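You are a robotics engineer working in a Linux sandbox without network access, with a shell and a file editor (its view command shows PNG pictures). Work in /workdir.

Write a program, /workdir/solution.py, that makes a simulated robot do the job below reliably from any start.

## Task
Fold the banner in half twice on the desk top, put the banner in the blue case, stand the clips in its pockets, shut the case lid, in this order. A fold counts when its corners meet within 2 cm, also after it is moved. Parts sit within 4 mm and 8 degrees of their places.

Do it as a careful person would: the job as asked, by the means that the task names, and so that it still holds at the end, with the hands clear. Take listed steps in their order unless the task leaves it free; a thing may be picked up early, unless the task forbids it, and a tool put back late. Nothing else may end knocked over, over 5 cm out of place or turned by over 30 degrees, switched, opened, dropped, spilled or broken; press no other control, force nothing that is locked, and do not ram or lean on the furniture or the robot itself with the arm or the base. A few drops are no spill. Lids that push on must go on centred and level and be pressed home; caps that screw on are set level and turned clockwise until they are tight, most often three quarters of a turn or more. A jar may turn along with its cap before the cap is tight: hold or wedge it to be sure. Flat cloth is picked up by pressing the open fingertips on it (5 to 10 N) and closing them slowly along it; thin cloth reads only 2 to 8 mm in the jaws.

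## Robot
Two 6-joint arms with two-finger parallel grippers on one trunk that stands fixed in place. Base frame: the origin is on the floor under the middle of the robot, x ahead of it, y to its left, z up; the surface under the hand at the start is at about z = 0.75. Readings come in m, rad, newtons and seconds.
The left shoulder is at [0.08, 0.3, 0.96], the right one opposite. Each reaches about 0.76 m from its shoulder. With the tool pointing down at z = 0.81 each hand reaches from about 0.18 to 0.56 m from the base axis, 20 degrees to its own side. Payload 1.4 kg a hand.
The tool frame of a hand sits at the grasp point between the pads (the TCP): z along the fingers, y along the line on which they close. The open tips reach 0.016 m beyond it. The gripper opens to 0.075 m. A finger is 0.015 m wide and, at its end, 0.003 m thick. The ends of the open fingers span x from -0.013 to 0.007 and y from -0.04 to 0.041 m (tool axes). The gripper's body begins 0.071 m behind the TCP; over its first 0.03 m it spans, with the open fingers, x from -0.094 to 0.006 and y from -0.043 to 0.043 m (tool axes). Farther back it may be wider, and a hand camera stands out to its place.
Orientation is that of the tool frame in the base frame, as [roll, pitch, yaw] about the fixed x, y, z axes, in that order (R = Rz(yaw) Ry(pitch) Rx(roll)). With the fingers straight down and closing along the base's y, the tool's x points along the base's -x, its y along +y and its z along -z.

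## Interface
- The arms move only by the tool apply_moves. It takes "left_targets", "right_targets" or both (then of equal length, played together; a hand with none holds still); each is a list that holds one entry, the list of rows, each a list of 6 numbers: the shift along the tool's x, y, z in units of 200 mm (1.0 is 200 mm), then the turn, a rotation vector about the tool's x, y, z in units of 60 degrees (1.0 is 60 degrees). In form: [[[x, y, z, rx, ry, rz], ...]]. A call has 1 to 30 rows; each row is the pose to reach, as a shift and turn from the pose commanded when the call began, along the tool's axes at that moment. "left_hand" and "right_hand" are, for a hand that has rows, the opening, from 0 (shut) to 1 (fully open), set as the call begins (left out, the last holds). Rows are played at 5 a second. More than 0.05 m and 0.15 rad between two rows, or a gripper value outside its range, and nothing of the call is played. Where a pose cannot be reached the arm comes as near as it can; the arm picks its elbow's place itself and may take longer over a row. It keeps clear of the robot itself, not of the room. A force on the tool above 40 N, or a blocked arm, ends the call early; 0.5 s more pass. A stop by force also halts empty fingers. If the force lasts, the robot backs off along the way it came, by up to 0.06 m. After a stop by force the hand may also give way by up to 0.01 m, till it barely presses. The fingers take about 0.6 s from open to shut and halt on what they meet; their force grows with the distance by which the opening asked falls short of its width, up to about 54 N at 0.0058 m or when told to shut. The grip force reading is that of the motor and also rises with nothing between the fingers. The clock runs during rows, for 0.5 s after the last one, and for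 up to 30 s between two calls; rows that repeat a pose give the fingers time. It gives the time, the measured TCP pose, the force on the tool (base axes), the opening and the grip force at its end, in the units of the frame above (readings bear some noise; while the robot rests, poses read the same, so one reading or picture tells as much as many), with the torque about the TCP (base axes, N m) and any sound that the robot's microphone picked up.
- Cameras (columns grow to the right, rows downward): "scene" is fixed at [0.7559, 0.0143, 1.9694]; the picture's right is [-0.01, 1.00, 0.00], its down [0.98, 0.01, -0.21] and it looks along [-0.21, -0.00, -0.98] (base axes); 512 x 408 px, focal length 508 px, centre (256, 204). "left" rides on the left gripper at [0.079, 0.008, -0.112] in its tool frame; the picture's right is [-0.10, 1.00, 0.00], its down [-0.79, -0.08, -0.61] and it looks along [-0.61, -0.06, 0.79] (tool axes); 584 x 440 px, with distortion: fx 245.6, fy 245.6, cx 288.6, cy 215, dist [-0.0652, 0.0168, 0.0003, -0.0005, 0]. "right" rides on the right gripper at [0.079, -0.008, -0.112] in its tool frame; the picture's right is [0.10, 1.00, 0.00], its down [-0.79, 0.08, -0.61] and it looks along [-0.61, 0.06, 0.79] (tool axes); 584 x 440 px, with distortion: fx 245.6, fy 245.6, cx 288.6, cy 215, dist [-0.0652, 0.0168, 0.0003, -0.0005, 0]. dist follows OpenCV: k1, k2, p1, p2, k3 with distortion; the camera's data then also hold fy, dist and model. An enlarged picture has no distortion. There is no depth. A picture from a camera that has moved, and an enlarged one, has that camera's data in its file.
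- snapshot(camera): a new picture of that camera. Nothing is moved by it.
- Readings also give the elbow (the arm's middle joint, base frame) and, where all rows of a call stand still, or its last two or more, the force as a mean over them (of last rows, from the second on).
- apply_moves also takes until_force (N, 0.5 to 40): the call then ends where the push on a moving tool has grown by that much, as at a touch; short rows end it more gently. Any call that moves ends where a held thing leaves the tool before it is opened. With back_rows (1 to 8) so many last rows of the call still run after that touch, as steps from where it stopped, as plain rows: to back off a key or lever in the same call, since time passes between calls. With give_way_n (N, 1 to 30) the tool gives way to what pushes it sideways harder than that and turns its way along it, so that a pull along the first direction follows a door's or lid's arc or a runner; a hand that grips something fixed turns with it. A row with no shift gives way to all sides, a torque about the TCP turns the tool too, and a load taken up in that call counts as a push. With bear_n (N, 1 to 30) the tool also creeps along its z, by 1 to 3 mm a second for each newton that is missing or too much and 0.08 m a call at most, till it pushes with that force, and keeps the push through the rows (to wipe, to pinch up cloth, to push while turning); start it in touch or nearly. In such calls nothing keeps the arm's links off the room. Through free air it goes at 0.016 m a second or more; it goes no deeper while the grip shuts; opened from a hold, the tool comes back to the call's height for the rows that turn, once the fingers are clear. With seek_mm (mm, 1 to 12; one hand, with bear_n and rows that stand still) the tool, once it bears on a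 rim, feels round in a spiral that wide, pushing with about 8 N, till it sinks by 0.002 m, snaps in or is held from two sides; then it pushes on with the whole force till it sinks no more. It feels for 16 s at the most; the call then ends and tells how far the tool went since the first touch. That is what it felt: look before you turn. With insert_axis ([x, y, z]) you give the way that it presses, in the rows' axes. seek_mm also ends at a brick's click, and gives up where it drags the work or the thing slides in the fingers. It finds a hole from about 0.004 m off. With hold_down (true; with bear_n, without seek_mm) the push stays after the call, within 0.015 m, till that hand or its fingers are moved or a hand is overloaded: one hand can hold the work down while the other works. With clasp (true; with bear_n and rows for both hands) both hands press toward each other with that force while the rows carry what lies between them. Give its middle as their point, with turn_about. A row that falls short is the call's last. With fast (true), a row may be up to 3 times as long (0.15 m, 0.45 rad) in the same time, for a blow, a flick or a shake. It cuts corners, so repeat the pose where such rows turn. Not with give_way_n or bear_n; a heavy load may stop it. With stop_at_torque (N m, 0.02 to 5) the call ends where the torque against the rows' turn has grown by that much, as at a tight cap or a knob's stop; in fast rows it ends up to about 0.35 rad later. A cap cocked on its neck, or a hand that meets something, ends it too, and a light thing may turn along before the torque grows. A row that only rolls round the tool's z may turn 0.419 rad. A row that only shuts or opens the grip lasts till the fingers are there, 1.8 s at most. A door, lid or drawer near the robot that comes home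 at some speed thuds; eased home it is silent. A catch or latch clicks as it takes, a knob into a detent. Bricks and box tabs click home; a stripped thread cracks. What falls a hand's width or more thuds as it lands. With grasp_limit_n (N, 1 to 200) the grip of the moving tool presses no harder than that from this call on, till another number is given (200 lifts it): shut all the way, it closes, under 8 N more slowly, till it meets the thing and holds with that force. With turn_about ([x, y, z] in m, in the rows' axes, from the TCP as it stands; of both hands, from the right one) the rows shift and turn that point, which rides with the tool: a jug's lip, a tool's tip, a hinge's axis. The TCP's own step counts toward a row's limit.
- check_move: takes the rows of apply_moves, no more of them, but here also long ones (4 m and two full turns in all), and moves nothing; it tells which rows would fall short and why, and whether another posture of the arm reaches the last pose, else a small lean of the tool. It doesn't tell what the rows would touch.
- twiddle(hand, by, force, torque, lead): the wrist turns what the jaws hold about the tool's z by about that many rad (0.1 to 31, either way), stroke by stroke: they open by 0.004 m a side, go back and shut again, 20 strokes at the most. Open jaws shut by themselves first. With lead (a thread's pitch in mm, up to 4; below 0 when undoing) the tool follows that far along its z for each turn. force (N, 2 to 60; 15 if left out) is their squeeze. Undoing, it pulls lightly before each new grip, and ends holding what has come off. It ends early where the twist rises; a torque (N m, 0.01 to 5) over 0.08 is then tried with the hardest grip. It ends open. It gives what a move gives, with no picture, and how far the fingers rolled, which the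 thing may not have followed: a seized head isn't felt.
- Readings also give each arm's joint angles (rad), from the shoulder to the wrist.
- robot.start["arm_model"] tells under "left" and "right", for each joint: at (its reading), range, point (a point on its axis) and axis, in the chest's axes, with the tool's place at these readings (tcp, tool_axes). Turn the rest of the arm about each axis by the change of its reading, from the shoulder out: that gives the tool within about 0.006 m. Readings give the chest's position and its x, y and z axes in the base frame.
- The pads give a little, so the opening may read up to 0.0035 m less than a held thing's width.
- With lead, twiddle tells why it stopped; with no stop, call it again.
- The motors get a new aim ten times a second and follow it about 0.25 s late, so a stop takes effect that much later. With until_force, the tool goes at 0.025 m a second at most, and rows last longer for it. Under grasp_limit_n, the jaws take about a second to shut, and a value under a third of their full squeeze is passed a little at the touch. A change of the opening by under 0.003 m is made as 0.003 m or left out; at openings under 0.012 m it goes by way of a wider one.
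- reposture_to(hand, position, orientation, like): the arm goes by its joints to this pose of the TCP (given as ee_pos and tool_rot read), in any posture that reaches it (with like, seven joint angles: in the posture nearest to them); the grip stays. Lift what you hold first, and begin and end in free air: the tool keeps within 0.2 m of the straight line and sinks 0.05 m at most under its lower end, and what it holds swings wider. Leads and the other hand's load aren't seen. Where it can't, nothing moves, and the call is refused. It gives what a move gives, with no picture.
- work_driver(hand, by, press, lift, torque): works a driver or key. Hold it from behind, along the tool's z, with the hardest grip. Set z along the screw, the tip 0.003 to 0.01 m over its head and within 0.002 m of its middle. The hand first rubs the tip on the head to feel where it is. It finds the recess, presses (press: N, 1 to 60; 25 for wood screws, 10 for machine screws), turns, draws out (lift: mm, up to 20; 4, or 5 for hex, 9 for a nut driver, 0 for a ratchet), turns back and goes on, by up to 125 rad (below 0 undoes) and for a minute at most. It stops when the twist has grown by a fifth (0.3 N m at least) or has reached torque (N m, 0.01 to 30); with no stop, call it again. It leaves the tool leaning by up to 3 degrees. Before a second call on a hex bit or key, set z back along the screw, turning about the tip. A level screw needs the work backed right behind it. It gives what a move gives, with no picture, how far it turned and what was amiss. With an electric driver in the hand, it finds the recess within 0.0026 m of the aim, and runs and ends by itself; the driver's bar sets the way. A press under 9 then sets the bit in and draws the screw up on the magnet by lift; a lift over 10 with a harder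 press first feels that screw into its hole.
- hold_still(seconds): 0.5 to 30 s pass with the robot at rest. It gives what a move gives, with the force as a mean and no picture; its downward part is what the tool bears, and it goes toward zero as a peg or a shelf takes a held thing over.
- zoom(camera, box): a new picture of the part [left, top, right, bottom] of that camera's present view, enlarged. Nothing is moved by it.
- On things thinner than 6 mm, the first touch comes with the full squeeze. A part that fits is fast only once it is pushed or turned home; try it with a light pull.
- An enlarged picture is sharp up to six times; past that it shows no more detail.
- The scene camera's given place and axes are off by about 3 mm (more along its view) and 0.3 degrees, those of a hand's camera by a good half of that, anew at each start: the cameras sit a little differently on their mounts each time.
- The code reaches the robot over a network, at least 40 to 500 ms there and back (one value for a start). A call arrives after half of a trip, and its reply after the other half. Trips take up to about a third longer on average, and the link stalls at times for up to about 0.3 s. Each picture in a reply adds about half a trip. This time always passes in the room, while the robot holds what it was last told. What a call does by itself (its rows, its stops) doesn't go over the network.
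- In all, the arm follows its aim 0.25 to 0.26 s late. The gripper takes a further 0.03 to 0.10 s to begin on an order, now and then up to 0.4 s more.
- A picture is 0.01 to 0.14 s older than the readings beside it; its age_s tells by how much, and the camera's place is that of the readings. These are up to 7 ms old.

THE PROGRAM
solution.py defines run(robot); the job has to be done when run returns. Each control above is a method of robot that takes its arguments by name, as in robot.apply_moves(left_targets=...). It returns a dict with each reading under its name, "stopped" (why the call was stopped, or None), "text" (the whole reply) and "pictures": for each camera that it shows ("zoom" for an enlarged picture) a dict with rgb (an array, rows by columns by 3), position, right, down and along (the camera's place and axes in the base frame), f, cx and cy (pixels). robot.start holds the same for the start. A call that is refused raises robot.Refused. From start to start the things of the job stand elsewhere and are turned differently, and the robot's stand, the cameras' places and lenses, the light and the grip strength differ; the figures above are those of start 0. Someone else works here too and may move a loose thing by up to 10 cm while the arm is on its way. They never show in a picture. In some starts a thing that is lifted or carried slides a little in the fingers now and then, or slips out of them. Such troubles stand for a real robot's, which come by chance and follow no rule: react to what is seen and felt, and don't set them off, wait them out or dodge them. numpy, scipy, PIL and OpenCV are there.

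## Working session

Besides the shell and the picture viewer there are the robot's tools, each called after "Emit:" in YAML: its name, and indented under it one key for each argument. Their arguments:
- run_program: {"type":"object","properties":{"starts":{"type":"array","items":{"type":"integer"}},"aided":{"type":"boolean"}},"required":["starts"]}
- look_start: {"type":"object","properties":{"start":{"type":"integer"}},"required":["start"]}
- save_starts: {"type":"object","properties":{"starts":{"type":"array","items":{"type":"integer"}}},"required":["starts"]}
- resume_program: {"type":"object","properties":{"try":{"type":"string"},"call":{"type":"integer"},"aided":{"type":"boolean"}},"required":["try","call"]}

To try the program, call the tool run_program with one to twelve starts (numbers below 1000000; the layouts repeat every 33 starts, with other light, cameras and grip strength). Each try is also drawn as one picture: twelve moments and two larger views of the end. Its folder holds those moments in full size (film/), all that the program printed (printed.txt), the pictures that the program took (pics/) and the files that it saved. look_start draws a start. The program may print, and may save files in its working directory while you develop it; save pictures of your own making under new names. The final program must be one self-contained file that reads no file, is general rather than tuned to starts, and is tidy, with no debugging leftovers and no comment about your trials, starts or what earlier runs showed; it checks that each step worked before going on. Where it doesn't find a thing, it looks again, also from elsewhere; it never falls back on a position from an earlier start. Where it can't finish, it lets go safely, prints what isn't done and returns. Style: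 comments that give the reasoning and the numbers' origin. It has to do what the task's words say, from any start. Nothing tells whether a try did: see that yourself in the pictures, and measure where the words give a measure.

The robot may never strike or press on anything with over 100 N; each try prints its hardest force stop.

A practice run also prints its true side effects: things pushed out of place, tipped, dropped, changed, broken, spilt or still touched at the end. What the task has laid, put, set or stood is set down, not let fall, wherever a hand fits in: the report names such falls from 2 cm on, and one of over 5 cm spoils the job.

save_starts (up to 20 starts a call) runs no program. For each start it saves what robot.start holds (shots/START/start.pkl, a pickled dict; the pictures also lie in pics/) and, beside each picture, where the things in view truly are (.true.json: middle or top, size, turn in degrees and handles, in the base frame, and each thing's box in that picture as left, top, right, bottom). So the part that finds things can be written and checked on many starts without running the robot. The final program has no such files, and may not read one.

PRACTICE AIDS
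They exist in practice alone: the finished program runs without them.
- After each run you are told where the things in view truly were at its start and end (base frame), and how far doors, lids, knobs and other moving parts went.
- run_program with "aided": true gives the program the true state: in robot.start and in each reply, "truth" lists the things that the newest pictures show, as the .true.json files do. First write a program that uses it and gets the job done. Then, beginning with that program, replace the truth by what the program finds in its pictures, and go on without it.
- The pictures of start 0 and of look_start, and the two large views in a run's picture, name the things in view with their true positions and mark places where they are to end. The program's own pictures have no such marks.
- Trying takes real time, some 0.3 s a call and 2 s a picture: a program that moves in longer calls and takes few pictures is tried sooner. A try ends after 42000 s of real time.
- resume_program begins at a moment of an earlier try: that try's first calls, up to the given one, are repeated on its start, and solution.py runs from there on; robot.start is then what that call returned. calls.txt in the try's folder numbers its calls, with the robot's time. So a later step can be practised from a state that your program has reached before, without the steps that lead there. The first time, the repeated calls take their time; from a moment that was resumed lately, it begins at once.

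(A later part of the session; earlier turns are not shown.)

View /workdir/v/a.png

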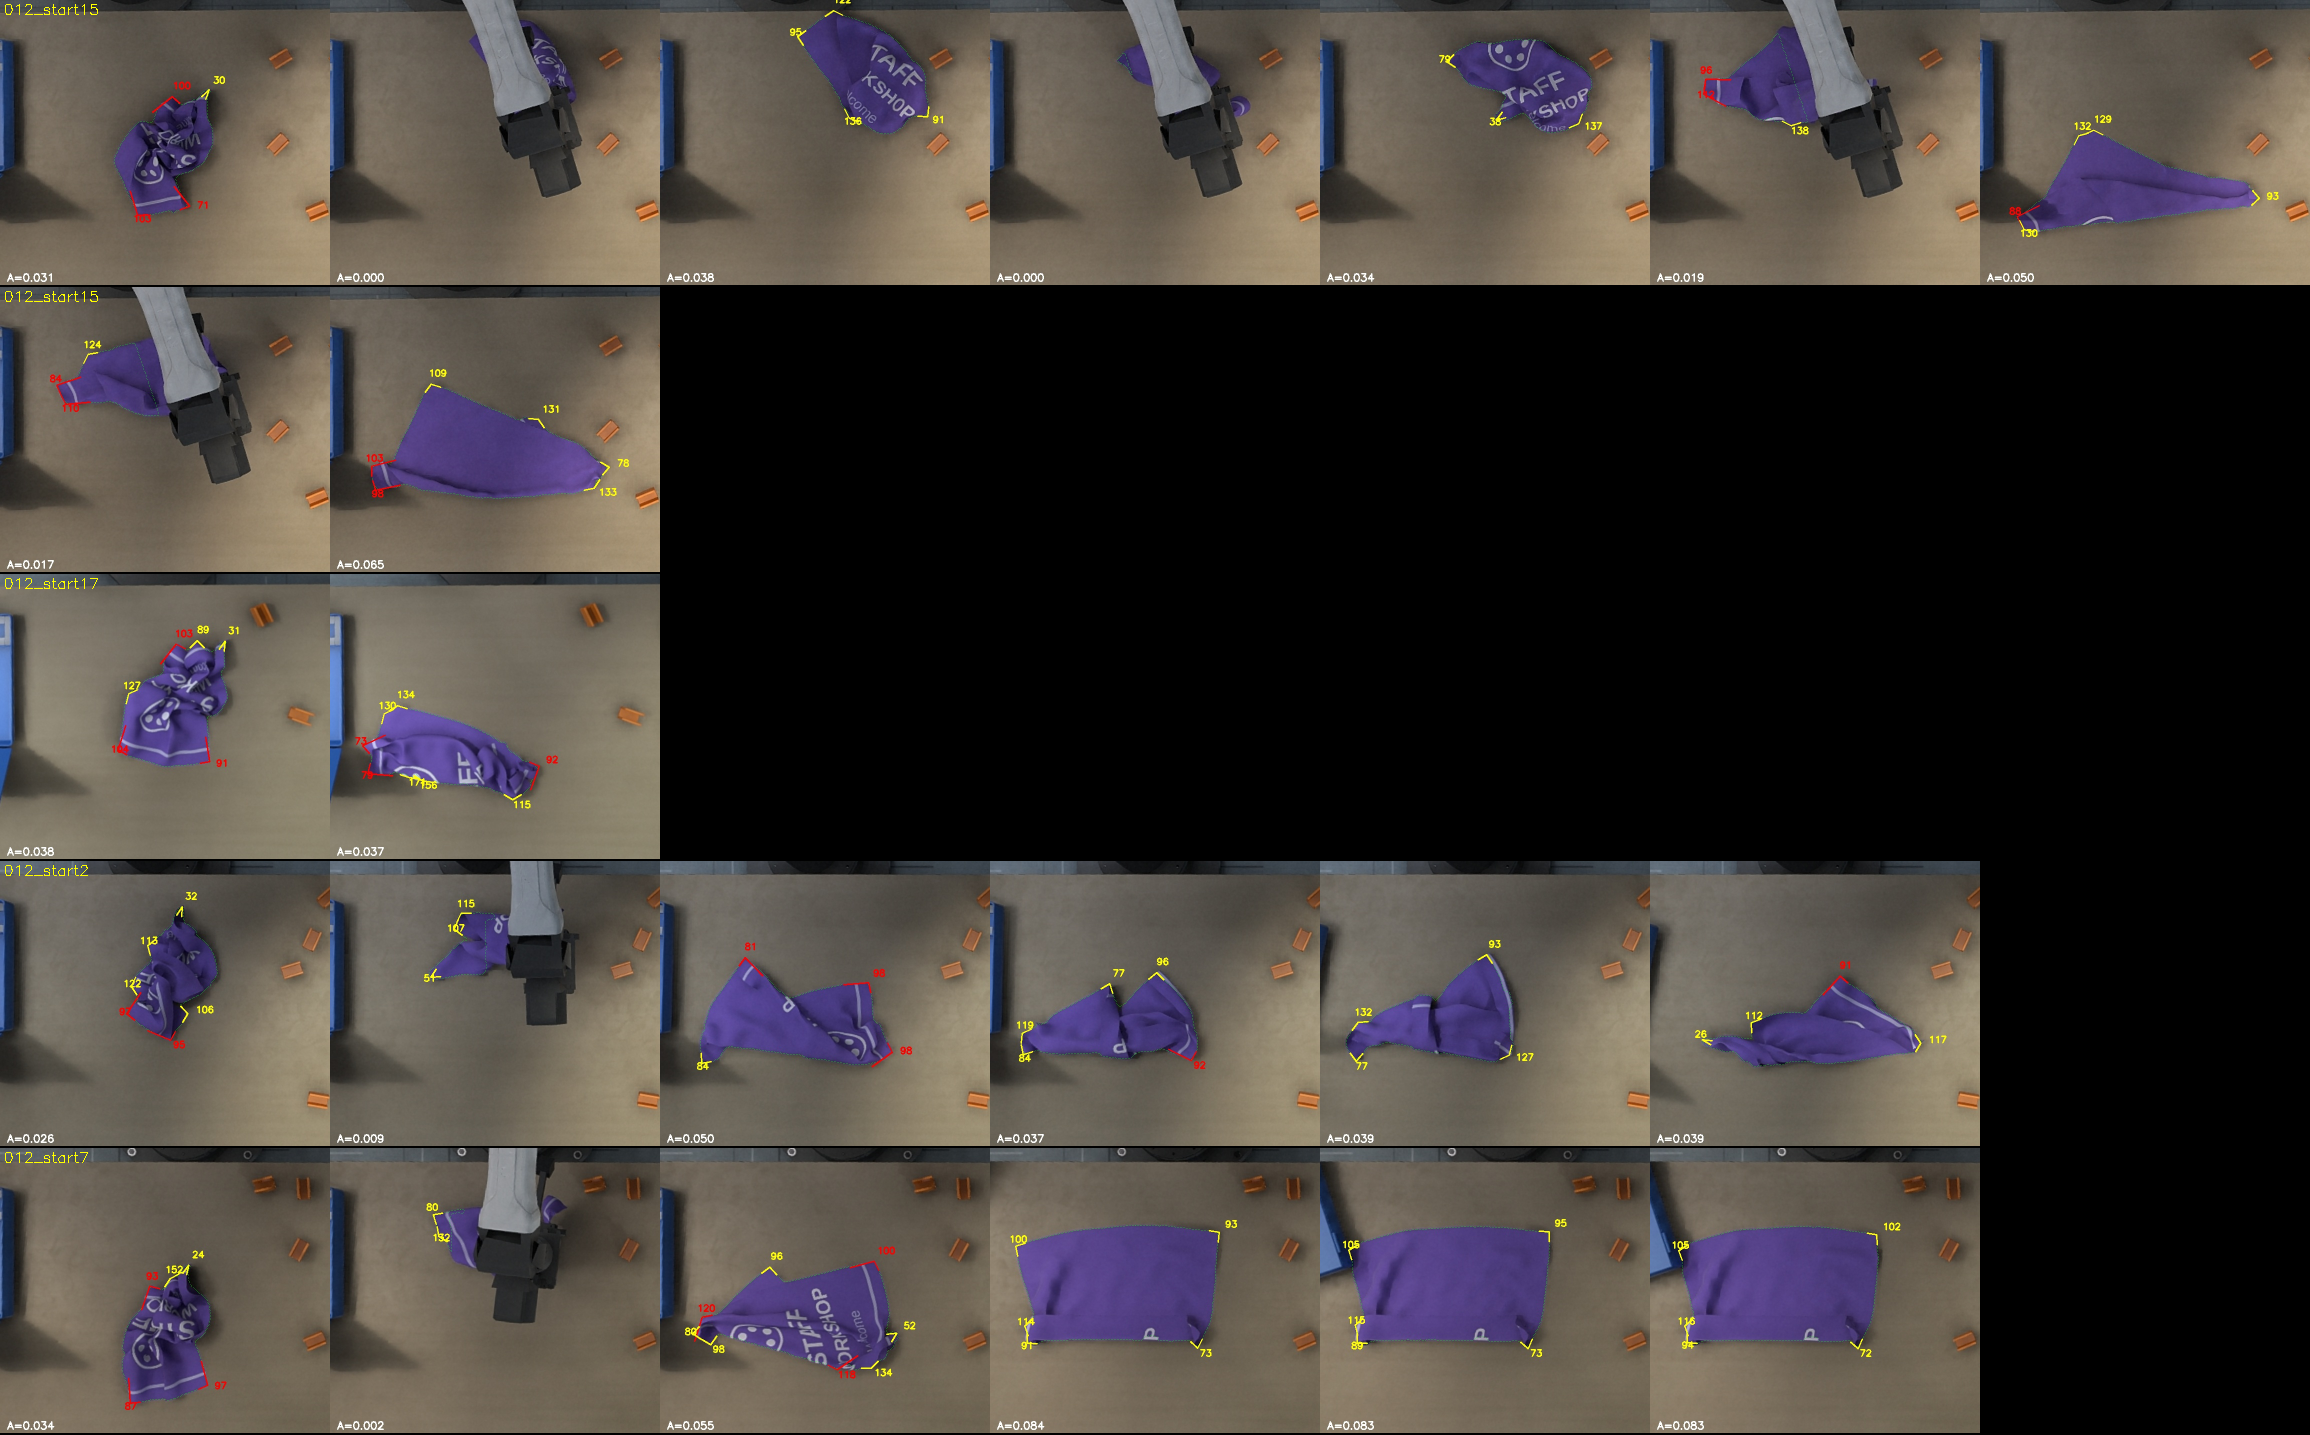

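```bash
cd /workdir; wc -l src/*.py dev/*.py; cat src/10_motion.py
```

```text
  285 src/10_motion.py
   96 src/20_pictures.py
  128 src/25_fitting.py
   53 src/27_models.py
   83 src/30_bannerview.py
  120 src/40_eyes.py
   91 src/45_calibration.py
  183 src/50_cloth.py
   21 dev/am.py
   52 dev/base0.py
   45 dev/cm.py
   28 dev/cm2.py
   37 dev/cm3.py
   19 dev/colstat.py
   63 dev/dbg.py
   17 dev/e1.py
   21 dev/e2.py
   21 dev/e3.py
   36 dev/e4.py
   34 dev/e5.py
   41 dev/e6.py
   16 dev/e7.py
    3 dev/e8.py
   16 dev/kfit.py
   20 dev/poseerr.py
   13 dev/sheet.py
    6 dev/t1.py
   21 dev/t2.py
   17 dev/t3.py
   18 dev/tv.py
 1604 total
from copy import copy
from functools import lru_cache
from itertools import permutations, product

import numpy as np
import cv2
from scipy import ndimage
from scipy.optimize import least_squares
from scipy.spatial.transform import Rotation

# ---------------------------------------------------------------------------------------------
# Geometry of the arms
# ---------------------------------------------------------------------------------------------

HANDS = ("left", "right")
SIDE = {"left": 1.0, "right": -1.0}
OTHER = {"left": "right", "right": "left"}
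DESK_Z = 0.75
TIP = 0.016  # the fingertips reach this far beyond the TCP
FULL_GAP = 0.075
ROW_TIME = 0.2
UP = np.array([0.0, 0.0, 1.0])
POINTING_DOWN = np.diag([-1.0, 1.0, -1.0])

# Link sizes and joint ranges, read off robot.start["arm_model"].
ARM_ROOT = {hand: np.array([0.06, 0.3 * SIDE[hand]]) for hand in HANDS}
SHOULDER_OUT, SHOULDER_Z = 0.02, 0.96
UPPER_ARM, FOREARM, WRIST_LINK, ELBOW_ZERO = 0.264, 0.2523, 0.074, 0.240
WRIST_TO_TCP = np.array([0.0437, 0.0, 0.1664])
JOINT_LOW = np.array([-2.58, -1.536, 0.30, -1.536, -1.536, -2.059])
JOINT_HIGH = np.array([2.58, 2.059, 3.054, 1.536, 1.536, 2.059])
# Friction stops each joint short of its command; this is four fifths of that angle, so as not to overshoot.
JOINT_DRAG = np.radians([0.25, 1.0, 0.8, 0.6, 0.35, 0.6])


class Trouble(Exception):
    """A step failed in a way that the program cannot mend."""


def unit(v):
    return np.asarray(v, float) / (np.linalg.norm(v) + 1e-12)


def norm(v):
    return float(np.linalg.norm(v))


def wrap(angle, period=2 * np.pi):
    return (angle + period / 2) % period - period / 2


def bearing(v):
    return float(np.arctan2(v[1], v[0]))


def heading(angle):
    return np.array([np.cos(angle), np.sin(angle)])


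def across(v):
    """The plane vector v turned a quarter turn to the left."""
    return np.array([-v[1], v[0]])


def at(xy, height):
    """The point this high above the desk."""
    return np.array([xy[0], xy[1], DESK_Z + height])


def turn(rotvec):
    return Rotation.from_rotvec(rotvec).as_matrix()


def turn_between(a, b):
    """Rotation vector, in base axes, that takes orientation a to b."""
    return Rotation.from_matrix(b @ a.T).as_rotvec()


def tool(yaw, tilt=0.0, toward=None):
    """Fingers down, closing across the direction yaw, then swung out by tilt toward a bearing."""
    toward = yaw if toward is None else toward
    axis = np.array([np.sin(toward), -np.cos(toward), 0.0])
    return turn(axis * tilt) @ turn(UP * yaw) @ POINTING_DOWN


def outward(hand, point):
    """The bearing of a point as seen from the arm's first joint."""
    return bearing(np.asarray(point)[:2] - ARM_ROOT[hand])


def joints_for(hand, position, axes):
    """Inverse kinematics: the six joint angles, and by how far (m) the pose is beyond the stretched arm."""
    wrist = position - axes @ WRIST_TO_TCP
    swing = outward(hand, wrist)
    local = turn(-UP * swing) @ axes
    sideways = np.arcsin(np.clip(local[1, 2], -1, 1))
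    pitch = np.arctan2(local[0, 2], local[2, 2]) % (2 * np.pi)
    roll = bearing(((turn([0, pitch, 0]) @ turn([-sideways, 0, 0])).T @ local)[:, 0])
    out = norm(wrist[:2] - ARM_ROOT[hand]) - SHOULDER_OUT - WRIST_LINK * np.sin(pitch)
    up = wrist[2] - SHOULDER_Z - WRIST_LINK * np.cos(pitch)
    span = np.hypot(out, up)
    bend = np.arccos(np.clip((span**2 - UPPER_ARM**2 - FOREARM**2) / (2 * UPPER_ARM * FOREARM), -1, 1))
    shoulder = np.arctan2(out, up) - np.arctan2(FOREARM * np.sin(bend), UPPER_ARM + FOREARM * np.cos(bend))
    elbow = bend + ELBOW_ZERO
    joints = np.array([swing, shoulder, elbow, wrap(pitch - shoulder - elbow), sideways, roll])
    return joints, max(0.0, span - UPPER_ARM - FOREARM)


def pose_for(hand, joints):
    """Forward kinematics."""
    swing, shoulder, elbow, wrist, sideways, roll = joints
    slopes = np.array([shoulder, shoulder + elbow - ELBOW_ZERO, shoulder + elbow + wrist])
    links = np.array([UPPER_ARM, FOREARM, WRIST_LINK])
    centre = np.append(ARM_ROOT[hand] + heading(swing) * (SHOULDER_OUT + links @ np.sin(slopes)),
                       SHOULDER_Z + links @ np.cos(slopes))
    axes = turn(UP * swing) @ turn([0, slopes[2], 0]) @ turn([-sideways, 0, 0]) @ turn(UP * roll)
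    return centre + axes @ WRIST_TO_TCP, axes


def jacobian(hand, joints):
    """Shift and turn of the tool (rows) for each joint (columns)."""
    position, axes = pose_for(hand, joints)
    nudged = [pose_for(hand, joints + 1e-5 * step) for step in np.eye(6)]
    return np.array([np.append(p - position, turn_between(axes, r)) for p, r in nudged]).T / 1e-5


def joint_room(hand, position, axes):
    """How far (rad) the joint nearest to a limit stays from it at this pose; below 0 if out of reach."""
    joints, beyond = joints_for(hand, position, axes)
    return float(np.minimum(joints - JOINT_LOW, JOINT_HIGH - joints).min()) - 10 * beyond


def blend(a, b, share):
    return a[0] + (b[0] - a[0]) * share, turn(turn_between(a[1], b[1]) * share) @ a[1]


def stride(a, b):
    """The distance between two poses; as in a row's limits, 3 rad count as a metre."""
    return max(norm(b[0] - a[0]), norm(turn_between(a[1], b[1])) / 3)


def within_reach(hand, pose):
    """The pose, with the fingers swung outward as far as it takes to keep the joints off their limits."""
    point, axes = pose
    out = outward(hand, point)
    for tilt in np.arange(0, 1.0, 0.03):
        leaning = turn(np.append(-across(heading(out)), 0) * tilt) @ axes
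        if joint_room(hand, point, leaning) > 0.05:
            return point, leaning
    return pose


def yaw_of(axes):
    """The yaw that tool() was given, for a tool that leans by less than a quarter turn."""
    lean = np.cross(axes[:, 2], -UP)
    return bearing(turn(unit(lean) * np.arccos(np.clip(-axes[2, 2], -1, 1))) @ -axes[:, 0])


def upright(hand, point, yaw=None, room=0.15):
    """The pose at a point with the fingers as near to vertical as the reach allows."""
    point, out = np.array(point, float), outward(hand, point)
    yaw = out if yaw is None else out + np.clip(wrap(yaw - out), -1.8, 1.8)
    poses = [(point, tool(yaw, tilt, out)) for tilt in np.arange(0, 1.6, 0.04)]
    rooms = [min(joint_room(hand, *pose), room) for pose in poses]
    return poses[int(np.argmax(rooms))]


def level_jaws(hand, point, closing, slack=0.5, most_tilt=0.62):
    """Yaw and tilt for working at a point with both fingertips equally low, closing near a given bearing.

    Returns the cost of that choice too, or None where the hand cannot work there.
    """
    out = outward(hand, point)
    best = None
    for off in np.arange(-np.pi / 2, np.pi / 2, np.pi / 18):
        yaw = out + wrap(closing + np.pi / 2 + off - out, np.pi)
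        for tilt in np.arange(0, most_tilt, 0.1):
            cost = abs(off) / slack + tilt / 0.4
            if best and cost >= best[0]:
                break
            if min(joint_room(hand, point + UP * rise, tool(yaw, tilt)) for rise in (-0.015, 0.05)) > 0.1:
                best = cost, yaw, tilt
    return best


class Arms:
    """Moves the hands to true poses in the base frame, making up for the joints' zero errors and friction."""

    def __init__(self, robot):
        self.robot = robot
        self.state = robot.start
        self.zero_error = {hand: np.zeros(6) for hand in HANDS}
        self.sent, self.aim, self.lead = {}, {}, {}
        for hand in HANDS:
            self.take_reading_as_aim(hand)

    def reading(self, hand):
        axes = Rotation.from_euler("xyz", self.state[hand + "_tool_rot"]).as_matrix()
        return np.array(self.state[hand + "_ee_pos"]), axes

    def joints(self, hand):
        return joints_for(hand, *self.reading(hand))[0] + self.zero_error[hand]

    def pose(self, hand):
        return pose_for(hand, self.joints(hand))

    def gap(self, hand):
        return self.state[hand + "_finger_gap"]

    def set_zero_error(self, hand, zero_error):
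        self.aim[hand] = pose_for(hand, joints_for(hand, *self.aim[hand])[0] + zero_error - self.zero_error[hand])
        self.zero_error[hand] = zero_error

    def take_reading_as_aim(self, hand):
        self.sent[hand], self.aim[hand], self.lead[hand] = self.reading(hand), self.pose(hand), np.zeros(6)

    def _commands(self, hand, poses):
        """The poses to ask for: each joint's command leads by its drag in the direction in which it moves."""
        commands, before = [], joints_for(hand, *self.aim[hand])[0]
        for pose in poses:
            joints, lead = joints_for(hand, *pose)[0], self.lead[hand]
            self.lead[hand] = np.clip(lead + 3 * (joints - before), np.minimum(lead, -JOINT_DRAG), np.maximum(lead, JOINT_DRAG))
            commands.append(pose_for(hand, np.clip(joints + self.lead[hand] - self.zero_error[hand], JOINT_LOW, JOINT_HIGH)))
            before = joints
        return commands

    def play(self, rows, gaps=None, **options):
        """One call of apply_moves. Returns why it was stopped, if it was."""
        commands = {hand: self._commands(hand, poses) for hand, poses in rows.items()}
        for hand, poses in commands.items():
            origin, axes = self.sent[hand]
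            options[hand + "_targets"] = [[
                (axes.T @ (p - origin) / 0.2).tolist() + (axes.T @ turn_between(axes, r) / (np.pi / 3)).tolist()
                for p, r in poses]]
            if max(map(stride, [self.sent[hand]] + poses, poses)) > 0.049:
                options["fast"] = True
        for hand, gap in (gaps or {}).items():
            options[hand + "_hand"] = float(np.clip(gap / FULL_GAP, 0, 1))
        self.state = self.robot.apply_moves(**options)
        for hand, poses in rows.items():
            if self.state["stopped"]:
                self.take_reading_as_aim(hand)
            else:
                self.sent[hand], self.aim[hand] = commands[hand][-1], poses[-1]
        return self.state["stopped"]

    def follow(self, paths, speed=0.2, gaps=None, wait=0, **options):
        """Move the hands in step through their waypoints; speed is in m/s, or a list with one for each leg."""
        legs = len(next(iter(paths.values())))
        rows = {hand: [] for hand in paths}
        for leg, pace in enumerate(np.broadcast_to(speed, legs)):
            ends = {hand: (path[leg - 1] if leg else self.aim[hand], path[leg]) for hand, path in paths.items()}
            count = max(1, int(np.ceil(max(stride(*pair) for pair in ends.values()) / (ROW_TIME * pace))))
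            shares = np.arange(1, count + 1) / count
            if leg == legs - 1 and pace > 0.15:
                shares = np.insert(shares, -1, 1 - 0.25 / count)  # a gentle stop, as the wrist trails
            for hand, pair in ends.items():
                rows[hand] += [within_reach(hand, blend(*pair, share)) for share in shares]
        for poses in rows.values():
            poses += [poses[-1]] * wait
        for first in range(0, len(next(iter(rows.values()))), 30):
            stopped = self.play({hand: poses[first:first + 30] for hand, poses in rows.items()}, gaps, **options)
            if stopped:
                return stopped
        return None

    def go(self, hand, *waypoints, gap=None, **options):
        return self.follow({hand: list(waypoints)}, gaps=None if gap is None else {hand: gap}, **options)

    def grip(self, gaps, **options):
        return self.play({hand: [self.aim[hand]] for hand in gaps}, gaps, **options)

    def settle(self, hands, tolerance=0.001, tries=4):
        """Nudge the joints' commands till the hands, which must be free of contact, rest at their aims."""
        for _ in range(tries):
            off = [hand for hand in hands if stride(self.pose(hand), self.aim[hand]) > tolerance]
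            if not off:
                return
            for hand in off:
                miss = joints_for(hand, *self.aim[hand])[0] - self.joints(hand)
                way = np.sign(miss)
                # A joint sticks till its command is a whole drag ahead; what it already has of that counts.
                lead = way * np.maximum(way * (self.lead[hand] + miss), 0.8 * JOINT_DRAG)
                self.lead[hand] = np.where(np.abs(miss) > 0.001, lead, self.lead[hand])
            self.play({hand: [self.aim[hand]] for hand in off})
```

```bash
cd /workdir; cat src/20_pictures.py src/25_fitting.py src/27_models.py
```

```text
# ---------------------------------------------------------------------------------------------
# Pictures
# ---------------------------------------------------------------------------------------------


class Camera:
    """A picture together with the place that it was taken from."""

    def __init__(self, picture):
        self.rgb = np.asarray(picture["rgb"])
        self.position = np.array(picture["position"], float)
        self.axes = np.array([picture["right"], picture["down"], picture["along"]], float).T
        self.focal = np.array([picture["f"], picture.get("fy", picture["f"])], float)
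        # The given centre counts from the picture's corner, the pixel indices from a pixel's middle.
        self.centre = np.array([picture["cx"], picture["cy"]], float) - 0.5
        self.lens = np.array(picture.get("dist", np.zeros(5)), float)

    def moved(self, change, pivot):
        """This camera shifted by change[:3] and turned about the pivot by change[3:]."""
        camera, spin = copy(self), turn(change[3:])
        camera.position, camera.axes = pivot + spin @ (self.position - pivot) + change[:3], spin @ self.axes
        return camera

    def pixels(self, points):
        local = (np.asarray(points) - self.position) @ self.axes
        depth = np.maximum(local[..., 2], 1e-3)
        x, y = np.clip(local[..., 0] / depth, -3, 3), np.clip(local[..., 1] / depth, -3, 3)
        k1, k2, p1, p2, k3 = self.lens
        r2 = x * x + y * y
        radial = 1 + r2 * (k1 + r2 * (k2 + r2 * k3))
        bent = np.stack([x * radial + 2 * p1 * x * y + p2 * (r2 + 2 * x * x),
                         y * radial + p1 * (r2 + 2 * y * y) + 2 * p2 * x * y], -1)
        return bent * self.focal + self.centre

    def rays(self, pixels):
        flat = ((np.asarray(pixels, float) - self.centre) / self.focal).reshape(-1, 1, 2)
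        straight = cv2.undistortPoints(flat, np.eye(3), self.lens).reshape(-1, 2)
        return np.column_stack([straight, np.ones(len(straight))]) @ self.axes.T

    def on_plane(self, pixels, height):
        rays = self.rays(pixels)
        reach = (DESK_Z + height - self.position[2]) / np.minimum(rays[:, 2], -1e-3)
        return (self.position + rays * reach[:, None])[:, :2]

    def sample(self, image, points, outside=0):
        """The values of an image of this camera where the points (an array of rows and columns) show."""
        where = self.pixels(points).astype(np.float32)
        return cv2.remap(image, where[..., 0], where[..., 1], cv2.INTER_LINEAR, borderValue=(outside,) * 4)


def tints(rgb):
    """Logarithmic red-to-green and blue-to-green ratios, which shadows leave alone, and the brightness."""
    logs = np.log(cv2.GaussianBlur(rgb.astype(np.float32), (0, 0), 0.6) + 6)
    return logs[..., 0] - logs[..., 1], logs[..., 2] - logs[..., 1], logs.mean(-1)


def purpleness(rgb):
    """About 0.55 on the banner's ground, 0.15 on its print and near 0 on desk, robot, case and clips."""
    red, blue, _ = tints(rgb)
    return np.where(blue > -0.05, 0.55 * blue + 0.83 * red, np.minimum(0.55 * blue + 0.83 * red, 0)).astype(np.float32)


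def blueness(rgb):
    """1 on the case, about a half on the banner and 0 on the desk, grey things and clips."""
    red, blue, _ = tints(rgb)
    return np.clip((blue - red - 0.1) / 0.7, 0, 1)


def orangeness(rgb):
    """1 on the clips and 0 on the desk."""
    red, blue, _ = tints(rgb)
    return np.clip((red - blue - 0.55) / 0.6, 0, 1)


def disc(radius):
    return cv2.getStructuringElement(cv2.MORPH_ELLIPSE, (2 * radius + 1, 2 * radius + 1))


class Chart:
    """A level rectangle over the desk as a grid of cells: rows run along x, columns along y."""

    def __init__(self, low, high, height=0.0, cell=0.001):
        self.low, self.cell = np.array(low, float), cell
        x, y = (np.arange(low[k], high[k], cell) for k in (0, 1))
        self.points = np.stack([*np.meshgrid(x, y, indexing="ij"), np.full((len(x), len(y)), DESK_Z + height)], -1)

    def read(self, image, places):
        """An image's values at places on the desk."""
        cells = (np.asarray(places) - self.low) / self.cell
        return ndimage.map_coordinates(image, np.moveaxis(cells, -1, 0), order=1)

    def outline(self, mask):
        """The longest outline in a mask, counterclockwise on the desk."""
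        contours, _ = cv2.findContours(mask.astype(np.uint8), cv2.RETR_EXTERNAL, cv2.CHAIN_APPROX_NONE)
        line = self.low + max(contours, key=len)[:, 0, ::-1] * self.cell
        return line if cv2.contourArea(line.astype(np.float32), True) > 0 else line[::-1]
# ---------------------------------------------------------------------------------------------
# Fitting box models to pictures
# ---------------------------------------------------------------------------------------------


class Solid:
    """A thing made of boxes, each either in the thing's colour (paint 1) or not (paint 0)."""

    def __init__(self, middles, axes, halves, paints, counts):
        self.middles, self.axes, self.halves, self.paints, self.counts = middles, axes, halves, paints, counts

    @classmethod
    def of(cls, boxes, spacing):
        """From (low corner, high corner, paint) triples; edges are sampled about every spacing metres."""
        low, high, paints = (np.array(column, float) for column in zip(*boxes))
        halves = (high - low) / 2
        counts = np.round(2 * halves / spacing).astype(int)
        return cls((low + high) / 2, np.tile(np.eye(3), (len(boxes), 1, 1)), halves, paints, counts)

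    def placed(self, origin, axes):
        return Solid(origin + self.middles @ axes.T, axes @ self.axes, self.halves, self.paints, self.counts)

    def __add__(self, other):
        return Solid(*(np.concatenate([mine, theirs]) for mine, theirs in zip(vars(self).values(), vars(other).values())))

    def edges(self):
        """Points along all edges, and the edges' directions."""
        box, along, spots = edge_pattern(self.counts.tobytes())
        points = self.middles[box] + np.einsum("nij,nj->ni", self.axes[box], spots * self.halves[box])
        return points, self.axes[box, :, along]

    def trace(self, origin, rays):
        """The paint that each ray meets first, and after how many ray lengths."""
        starts = np.einsum("bi,bij->bj", origin - self.middles, self.axes)
        paint, depth = np.zeros(len(rays)), np.full(len(rays), np.inf)
        for start, axes, half, own in zip(starts, self.axes, self.halves, self.paints):
            slowness = 1 / (rays @ axes + 1e-12)
            middle, spread = -start * slowness, half * np.abs(slowness)
            enter, leave = (middle - spread).max(1), (middle + spread).min(1)
            hit = (enter < leave) & (enter > 0) & (enter < depth)
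            paint[hit], depth[hit] = own, enter[hit]
        return paint, depth


@lru_cache(maxsize=None)
def edge_pattern(counts):
    """For each sample on the edges of boxes: its box, the axis of its edge and its place in half sizes."""
    rows = []
    for box, count in enumerate(np.frombuffer(counts, int).reshape(-1, 3)):
        for along, first, second in product(range(3), (-1, 1), (-1, 1)):
            for share in (np.arange(count[along]) + 0.5) / max(count[along], 1):
                rows.append([box, along, *np.roll([2 * share - 1, first, second], along)])
    rows = np.array(rows)
    return rows[:, 0].astype(int), rows[:, 1].astype(int), rows[:, 2:]


def look_up(image, pixels):
    pixels = pixels.astype(np.float32)
    return cv2.remap(image, pixels[..., 0], pixels[..., 1], cv2.INTER_CUBIC, borderMode=cv2.BORDER_REPLICATE)


class EdgeMatch:
    """Where the colour edges of a solid show in a picture, searched across the places where they are expected."""

    def __init__(self, solid, camera, colour, reach, hidden=None):
        points, directions = solid.edges()
        pixels = camera.pixels(points)
        normals = camera.pixels(points + 1e-3 * directions) - pixels
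        normals = normals[:, ::-1] * [-1, 1] / (np.linalg.norm(normals, axis=1, keepdims=True) + 1e-9)
        inside = ((pixels > 3) & (pixels < np.array(colour.shape[::-1]) - 4)).all(1)
        inside &= (points - camera.position) @ camera.axes[:, 2] > 0.03
        if hidden is not None:
            inside &= look_up(hidden.astype(np.float32), pixels[None])[0] < 0.5
        index = np.flatnonzero(inside)
        index = index[solid.trace(camera.position, points[index] - camera.position)[1] > 0.998]
        self.index, self.expected = index[:0], 0
        if len(index) == 0:
            return
        sides = [solid.trace(camera.position, camera.rays(pixels[index] + step * normals[index]))[0] for step in (0.2, -0.2)]
        rise = sides[0] - sides[1]
        index, normals = index[rise != 0], (normals[index] * rise[:, None])[rise != 0]
        self.expected = len(index)
        if len(index) == 0:
            return
        # Of the steps toward the thing's colour, the nearest clear one is taken.
        steps = np.arange(-reach - 1.5, reach + 1.6, 0.5)
        profile = look_up(colour, pixels[index, None] + steps[None, :, None] * normals[:, None])
        gain, steps = profile[:, 6:] - profile[:, :-6], steps[3:-3]
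        best = (gain * (1 - 0.5 * np.abs(steps) / reach)).argmax(1)
        spots = pixels[index] + steps[best, None] * normals
        # Blur mixes the two sides' colours linearly, so their shares give the edge to a fraction of a pixel.
        steps = np.arange(-2.5, 2.6, 0.5)
        mix = look_up(camera.rgb.astype(np.float32), spots[:, None] + steps[None, :, None] * normals[:, None])
        contrast = mix[:, -1] - mix[:, 0]
        share = np.einsum("nsc,nc->ns", mix - mix[:, :1], contrast) / ((contrast**2).sum(1, keepdims=True) + 1)
        spots += (2.5 - 0.5 * (np.clip(share, 0, 1).sum(1) - 0.5))[:, None] * normals
        clear = gain[np.arange(len(best)), best] > 0.35
        if hidden is not None:
            clear &= look_up(hidden.astype(np.float32), spots[None])[0] < 0.5
        self.index, self.spots, self.normals = index[clear], spots[clear], normals[clear]

    def misfit(self, points, camera):
        if len(self.index) == 0:
            return np.zeros(0)
        return ((camera.pixels(points[self.index]) - self.spots) * self.normals).sum(1)


def fit_edges(build, guess, spread, colour, reaches, hidden=None):
    """Adjust numbers till the (solid, camera) pair that build makes of them fits the edges in the picture.

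    spread tells how far off each guess may be. Returns the numbers, their covariance,
    and the share of the expected edges that were found in their place.
    """
    guess, spread = np.array(guess, float), np.array(spread, float)
    change = np.zeros(len(guess))

    def misfit(change):
        solid, camera = build(guess + change * spread)
        return match.misfit(solid.edges()[0], camera)

    for reach in reaches:
        match = EdgeMatch(*build(guess + change * spread), colour, reach, hidden)
        best = least_squares(lambda c: np.append(misfit(c), 0.5 * c), change, loss="cauchy",
                             f_scale=max(0.5, reach / 5), max_nfev=10)
        change = best.x
    # Neighbouring edge points err alike, so each counts as if it were off by two pixels.
    covariance = np.linalg.inv(best.jac.T @ best.jac / 2**2 + np.eye(len(guess))) * np.outer(spread, spread)
    return guess + change * spread, covariance, (np.abs(misfit(change)) < 1.5).sum() / max(match.expected, 12)
# ---------------------------------------------------------------------------------------------
# The case and the clips
# ---------------------------------------------------------------------------------------------

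# The case's own frame lies on the desk under its middle, with x toward the hinge.
# The sizes were measured by fitting these boxes to pictures from many sides.
CASE_HALF, CASE_INSIDE, CASE_RIM, CASE_FLOOR = 0.1277, 0.125, 0.041, 0.004
FRAME_TOP, DIVIDER_X = 0.012, (-0.0675, -0.0625)
POCKET_X, POCKET_YS, POCKET_HALF = -0.0962, (-0.09, -0.03, 0.03, 0.09), (0.0137, 0.0212)
HINGE = np.array([0.131, 0.0, 0.046])
LID_OPEN, LID_LENGTH = np.radians(105), 0.258


def case_body():
    """Floor, divider, walls, rounded corners and the grey frame. The pockets' edges show at the frame's top."""
    outer, inner, end, foot = CASE_HALF, CASE_INSIDE, 0.122, 0.003
    boxes = [([-inner, -inner, foot], [inner, inner, CASE_FLOOR], 1),
             ([DIVIDER_X[0], -inner, foot], [DIVIDER_X[1], inner, FRAME_TOP + 0.002], 1)]
    for near, far in ((-outer, -inner), (inner, outer)):
        boxes += [([near, -end, foot], [far, end, CASE_RIM], 1), ([-end, near, foot], [end, far, CASE_RIM], 1)]
    for x, y in product((-0.124, 0.124), repeat=2):
        boxes.append(([x - 0.0022, y - 0.0022, foot], [x + 0.0022, y + 0.0022, CASE_RIM], 1))
    front, back = POCKET_X - POCKET_HALF[0], POCKET_X + POCKET_HALF[0]
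    for near, far in ((-inner, front), (back, DIVIDER_X[0])):
        boxes.append(([near, -inner, CASE_FLOOR], [far, inner, FRAME_TOP], 0))
    cuts = [-inner] + [y + side * POCKET_HALF[1] for y in POCKET_YS for side in (-1, 1)] + [inner]
    boxes += [([front, cuts[k], CASE_FLOOR], [back, cuts[k + 1], FRAME_TOP], k % 2) for k in range(len(cuts) - 1)]
    return Solid.of(boxes, 0.007)


CASE_BODY = case_body()
# The lid as it lies when shut, seen from the hinge.
CASE_LID = Solid.of([([-LID_LENGTH, -0.1272, -0.002], [-0.001, 0.1272, 0.002], 1)], 0.007)


def yawed(yaw):
    return turn(UP * yaw)


class Case:
    """Where the case stands and how far its lid is open."""

    def __init__(self, x, y, yaw, lid=LID_OPEN):
        self.place, self.yaw, self.lid = np.array([x, y]), yaw, lid

    def point(self, local):
        return at(self.place, 0) + np.asarray(local) @ yawed(self.yaw).T

    def local(self, points):
        return (np.asarray(points) - at(self.place, 0)) @ yawed(self.yaw)

    def solid(self):
        return (CASE_BODY + CASE_LID.placed(HINGE, turn([0, self.lid, 0]))).placed(at(self.place, 0), yawed(self.yaw))
```

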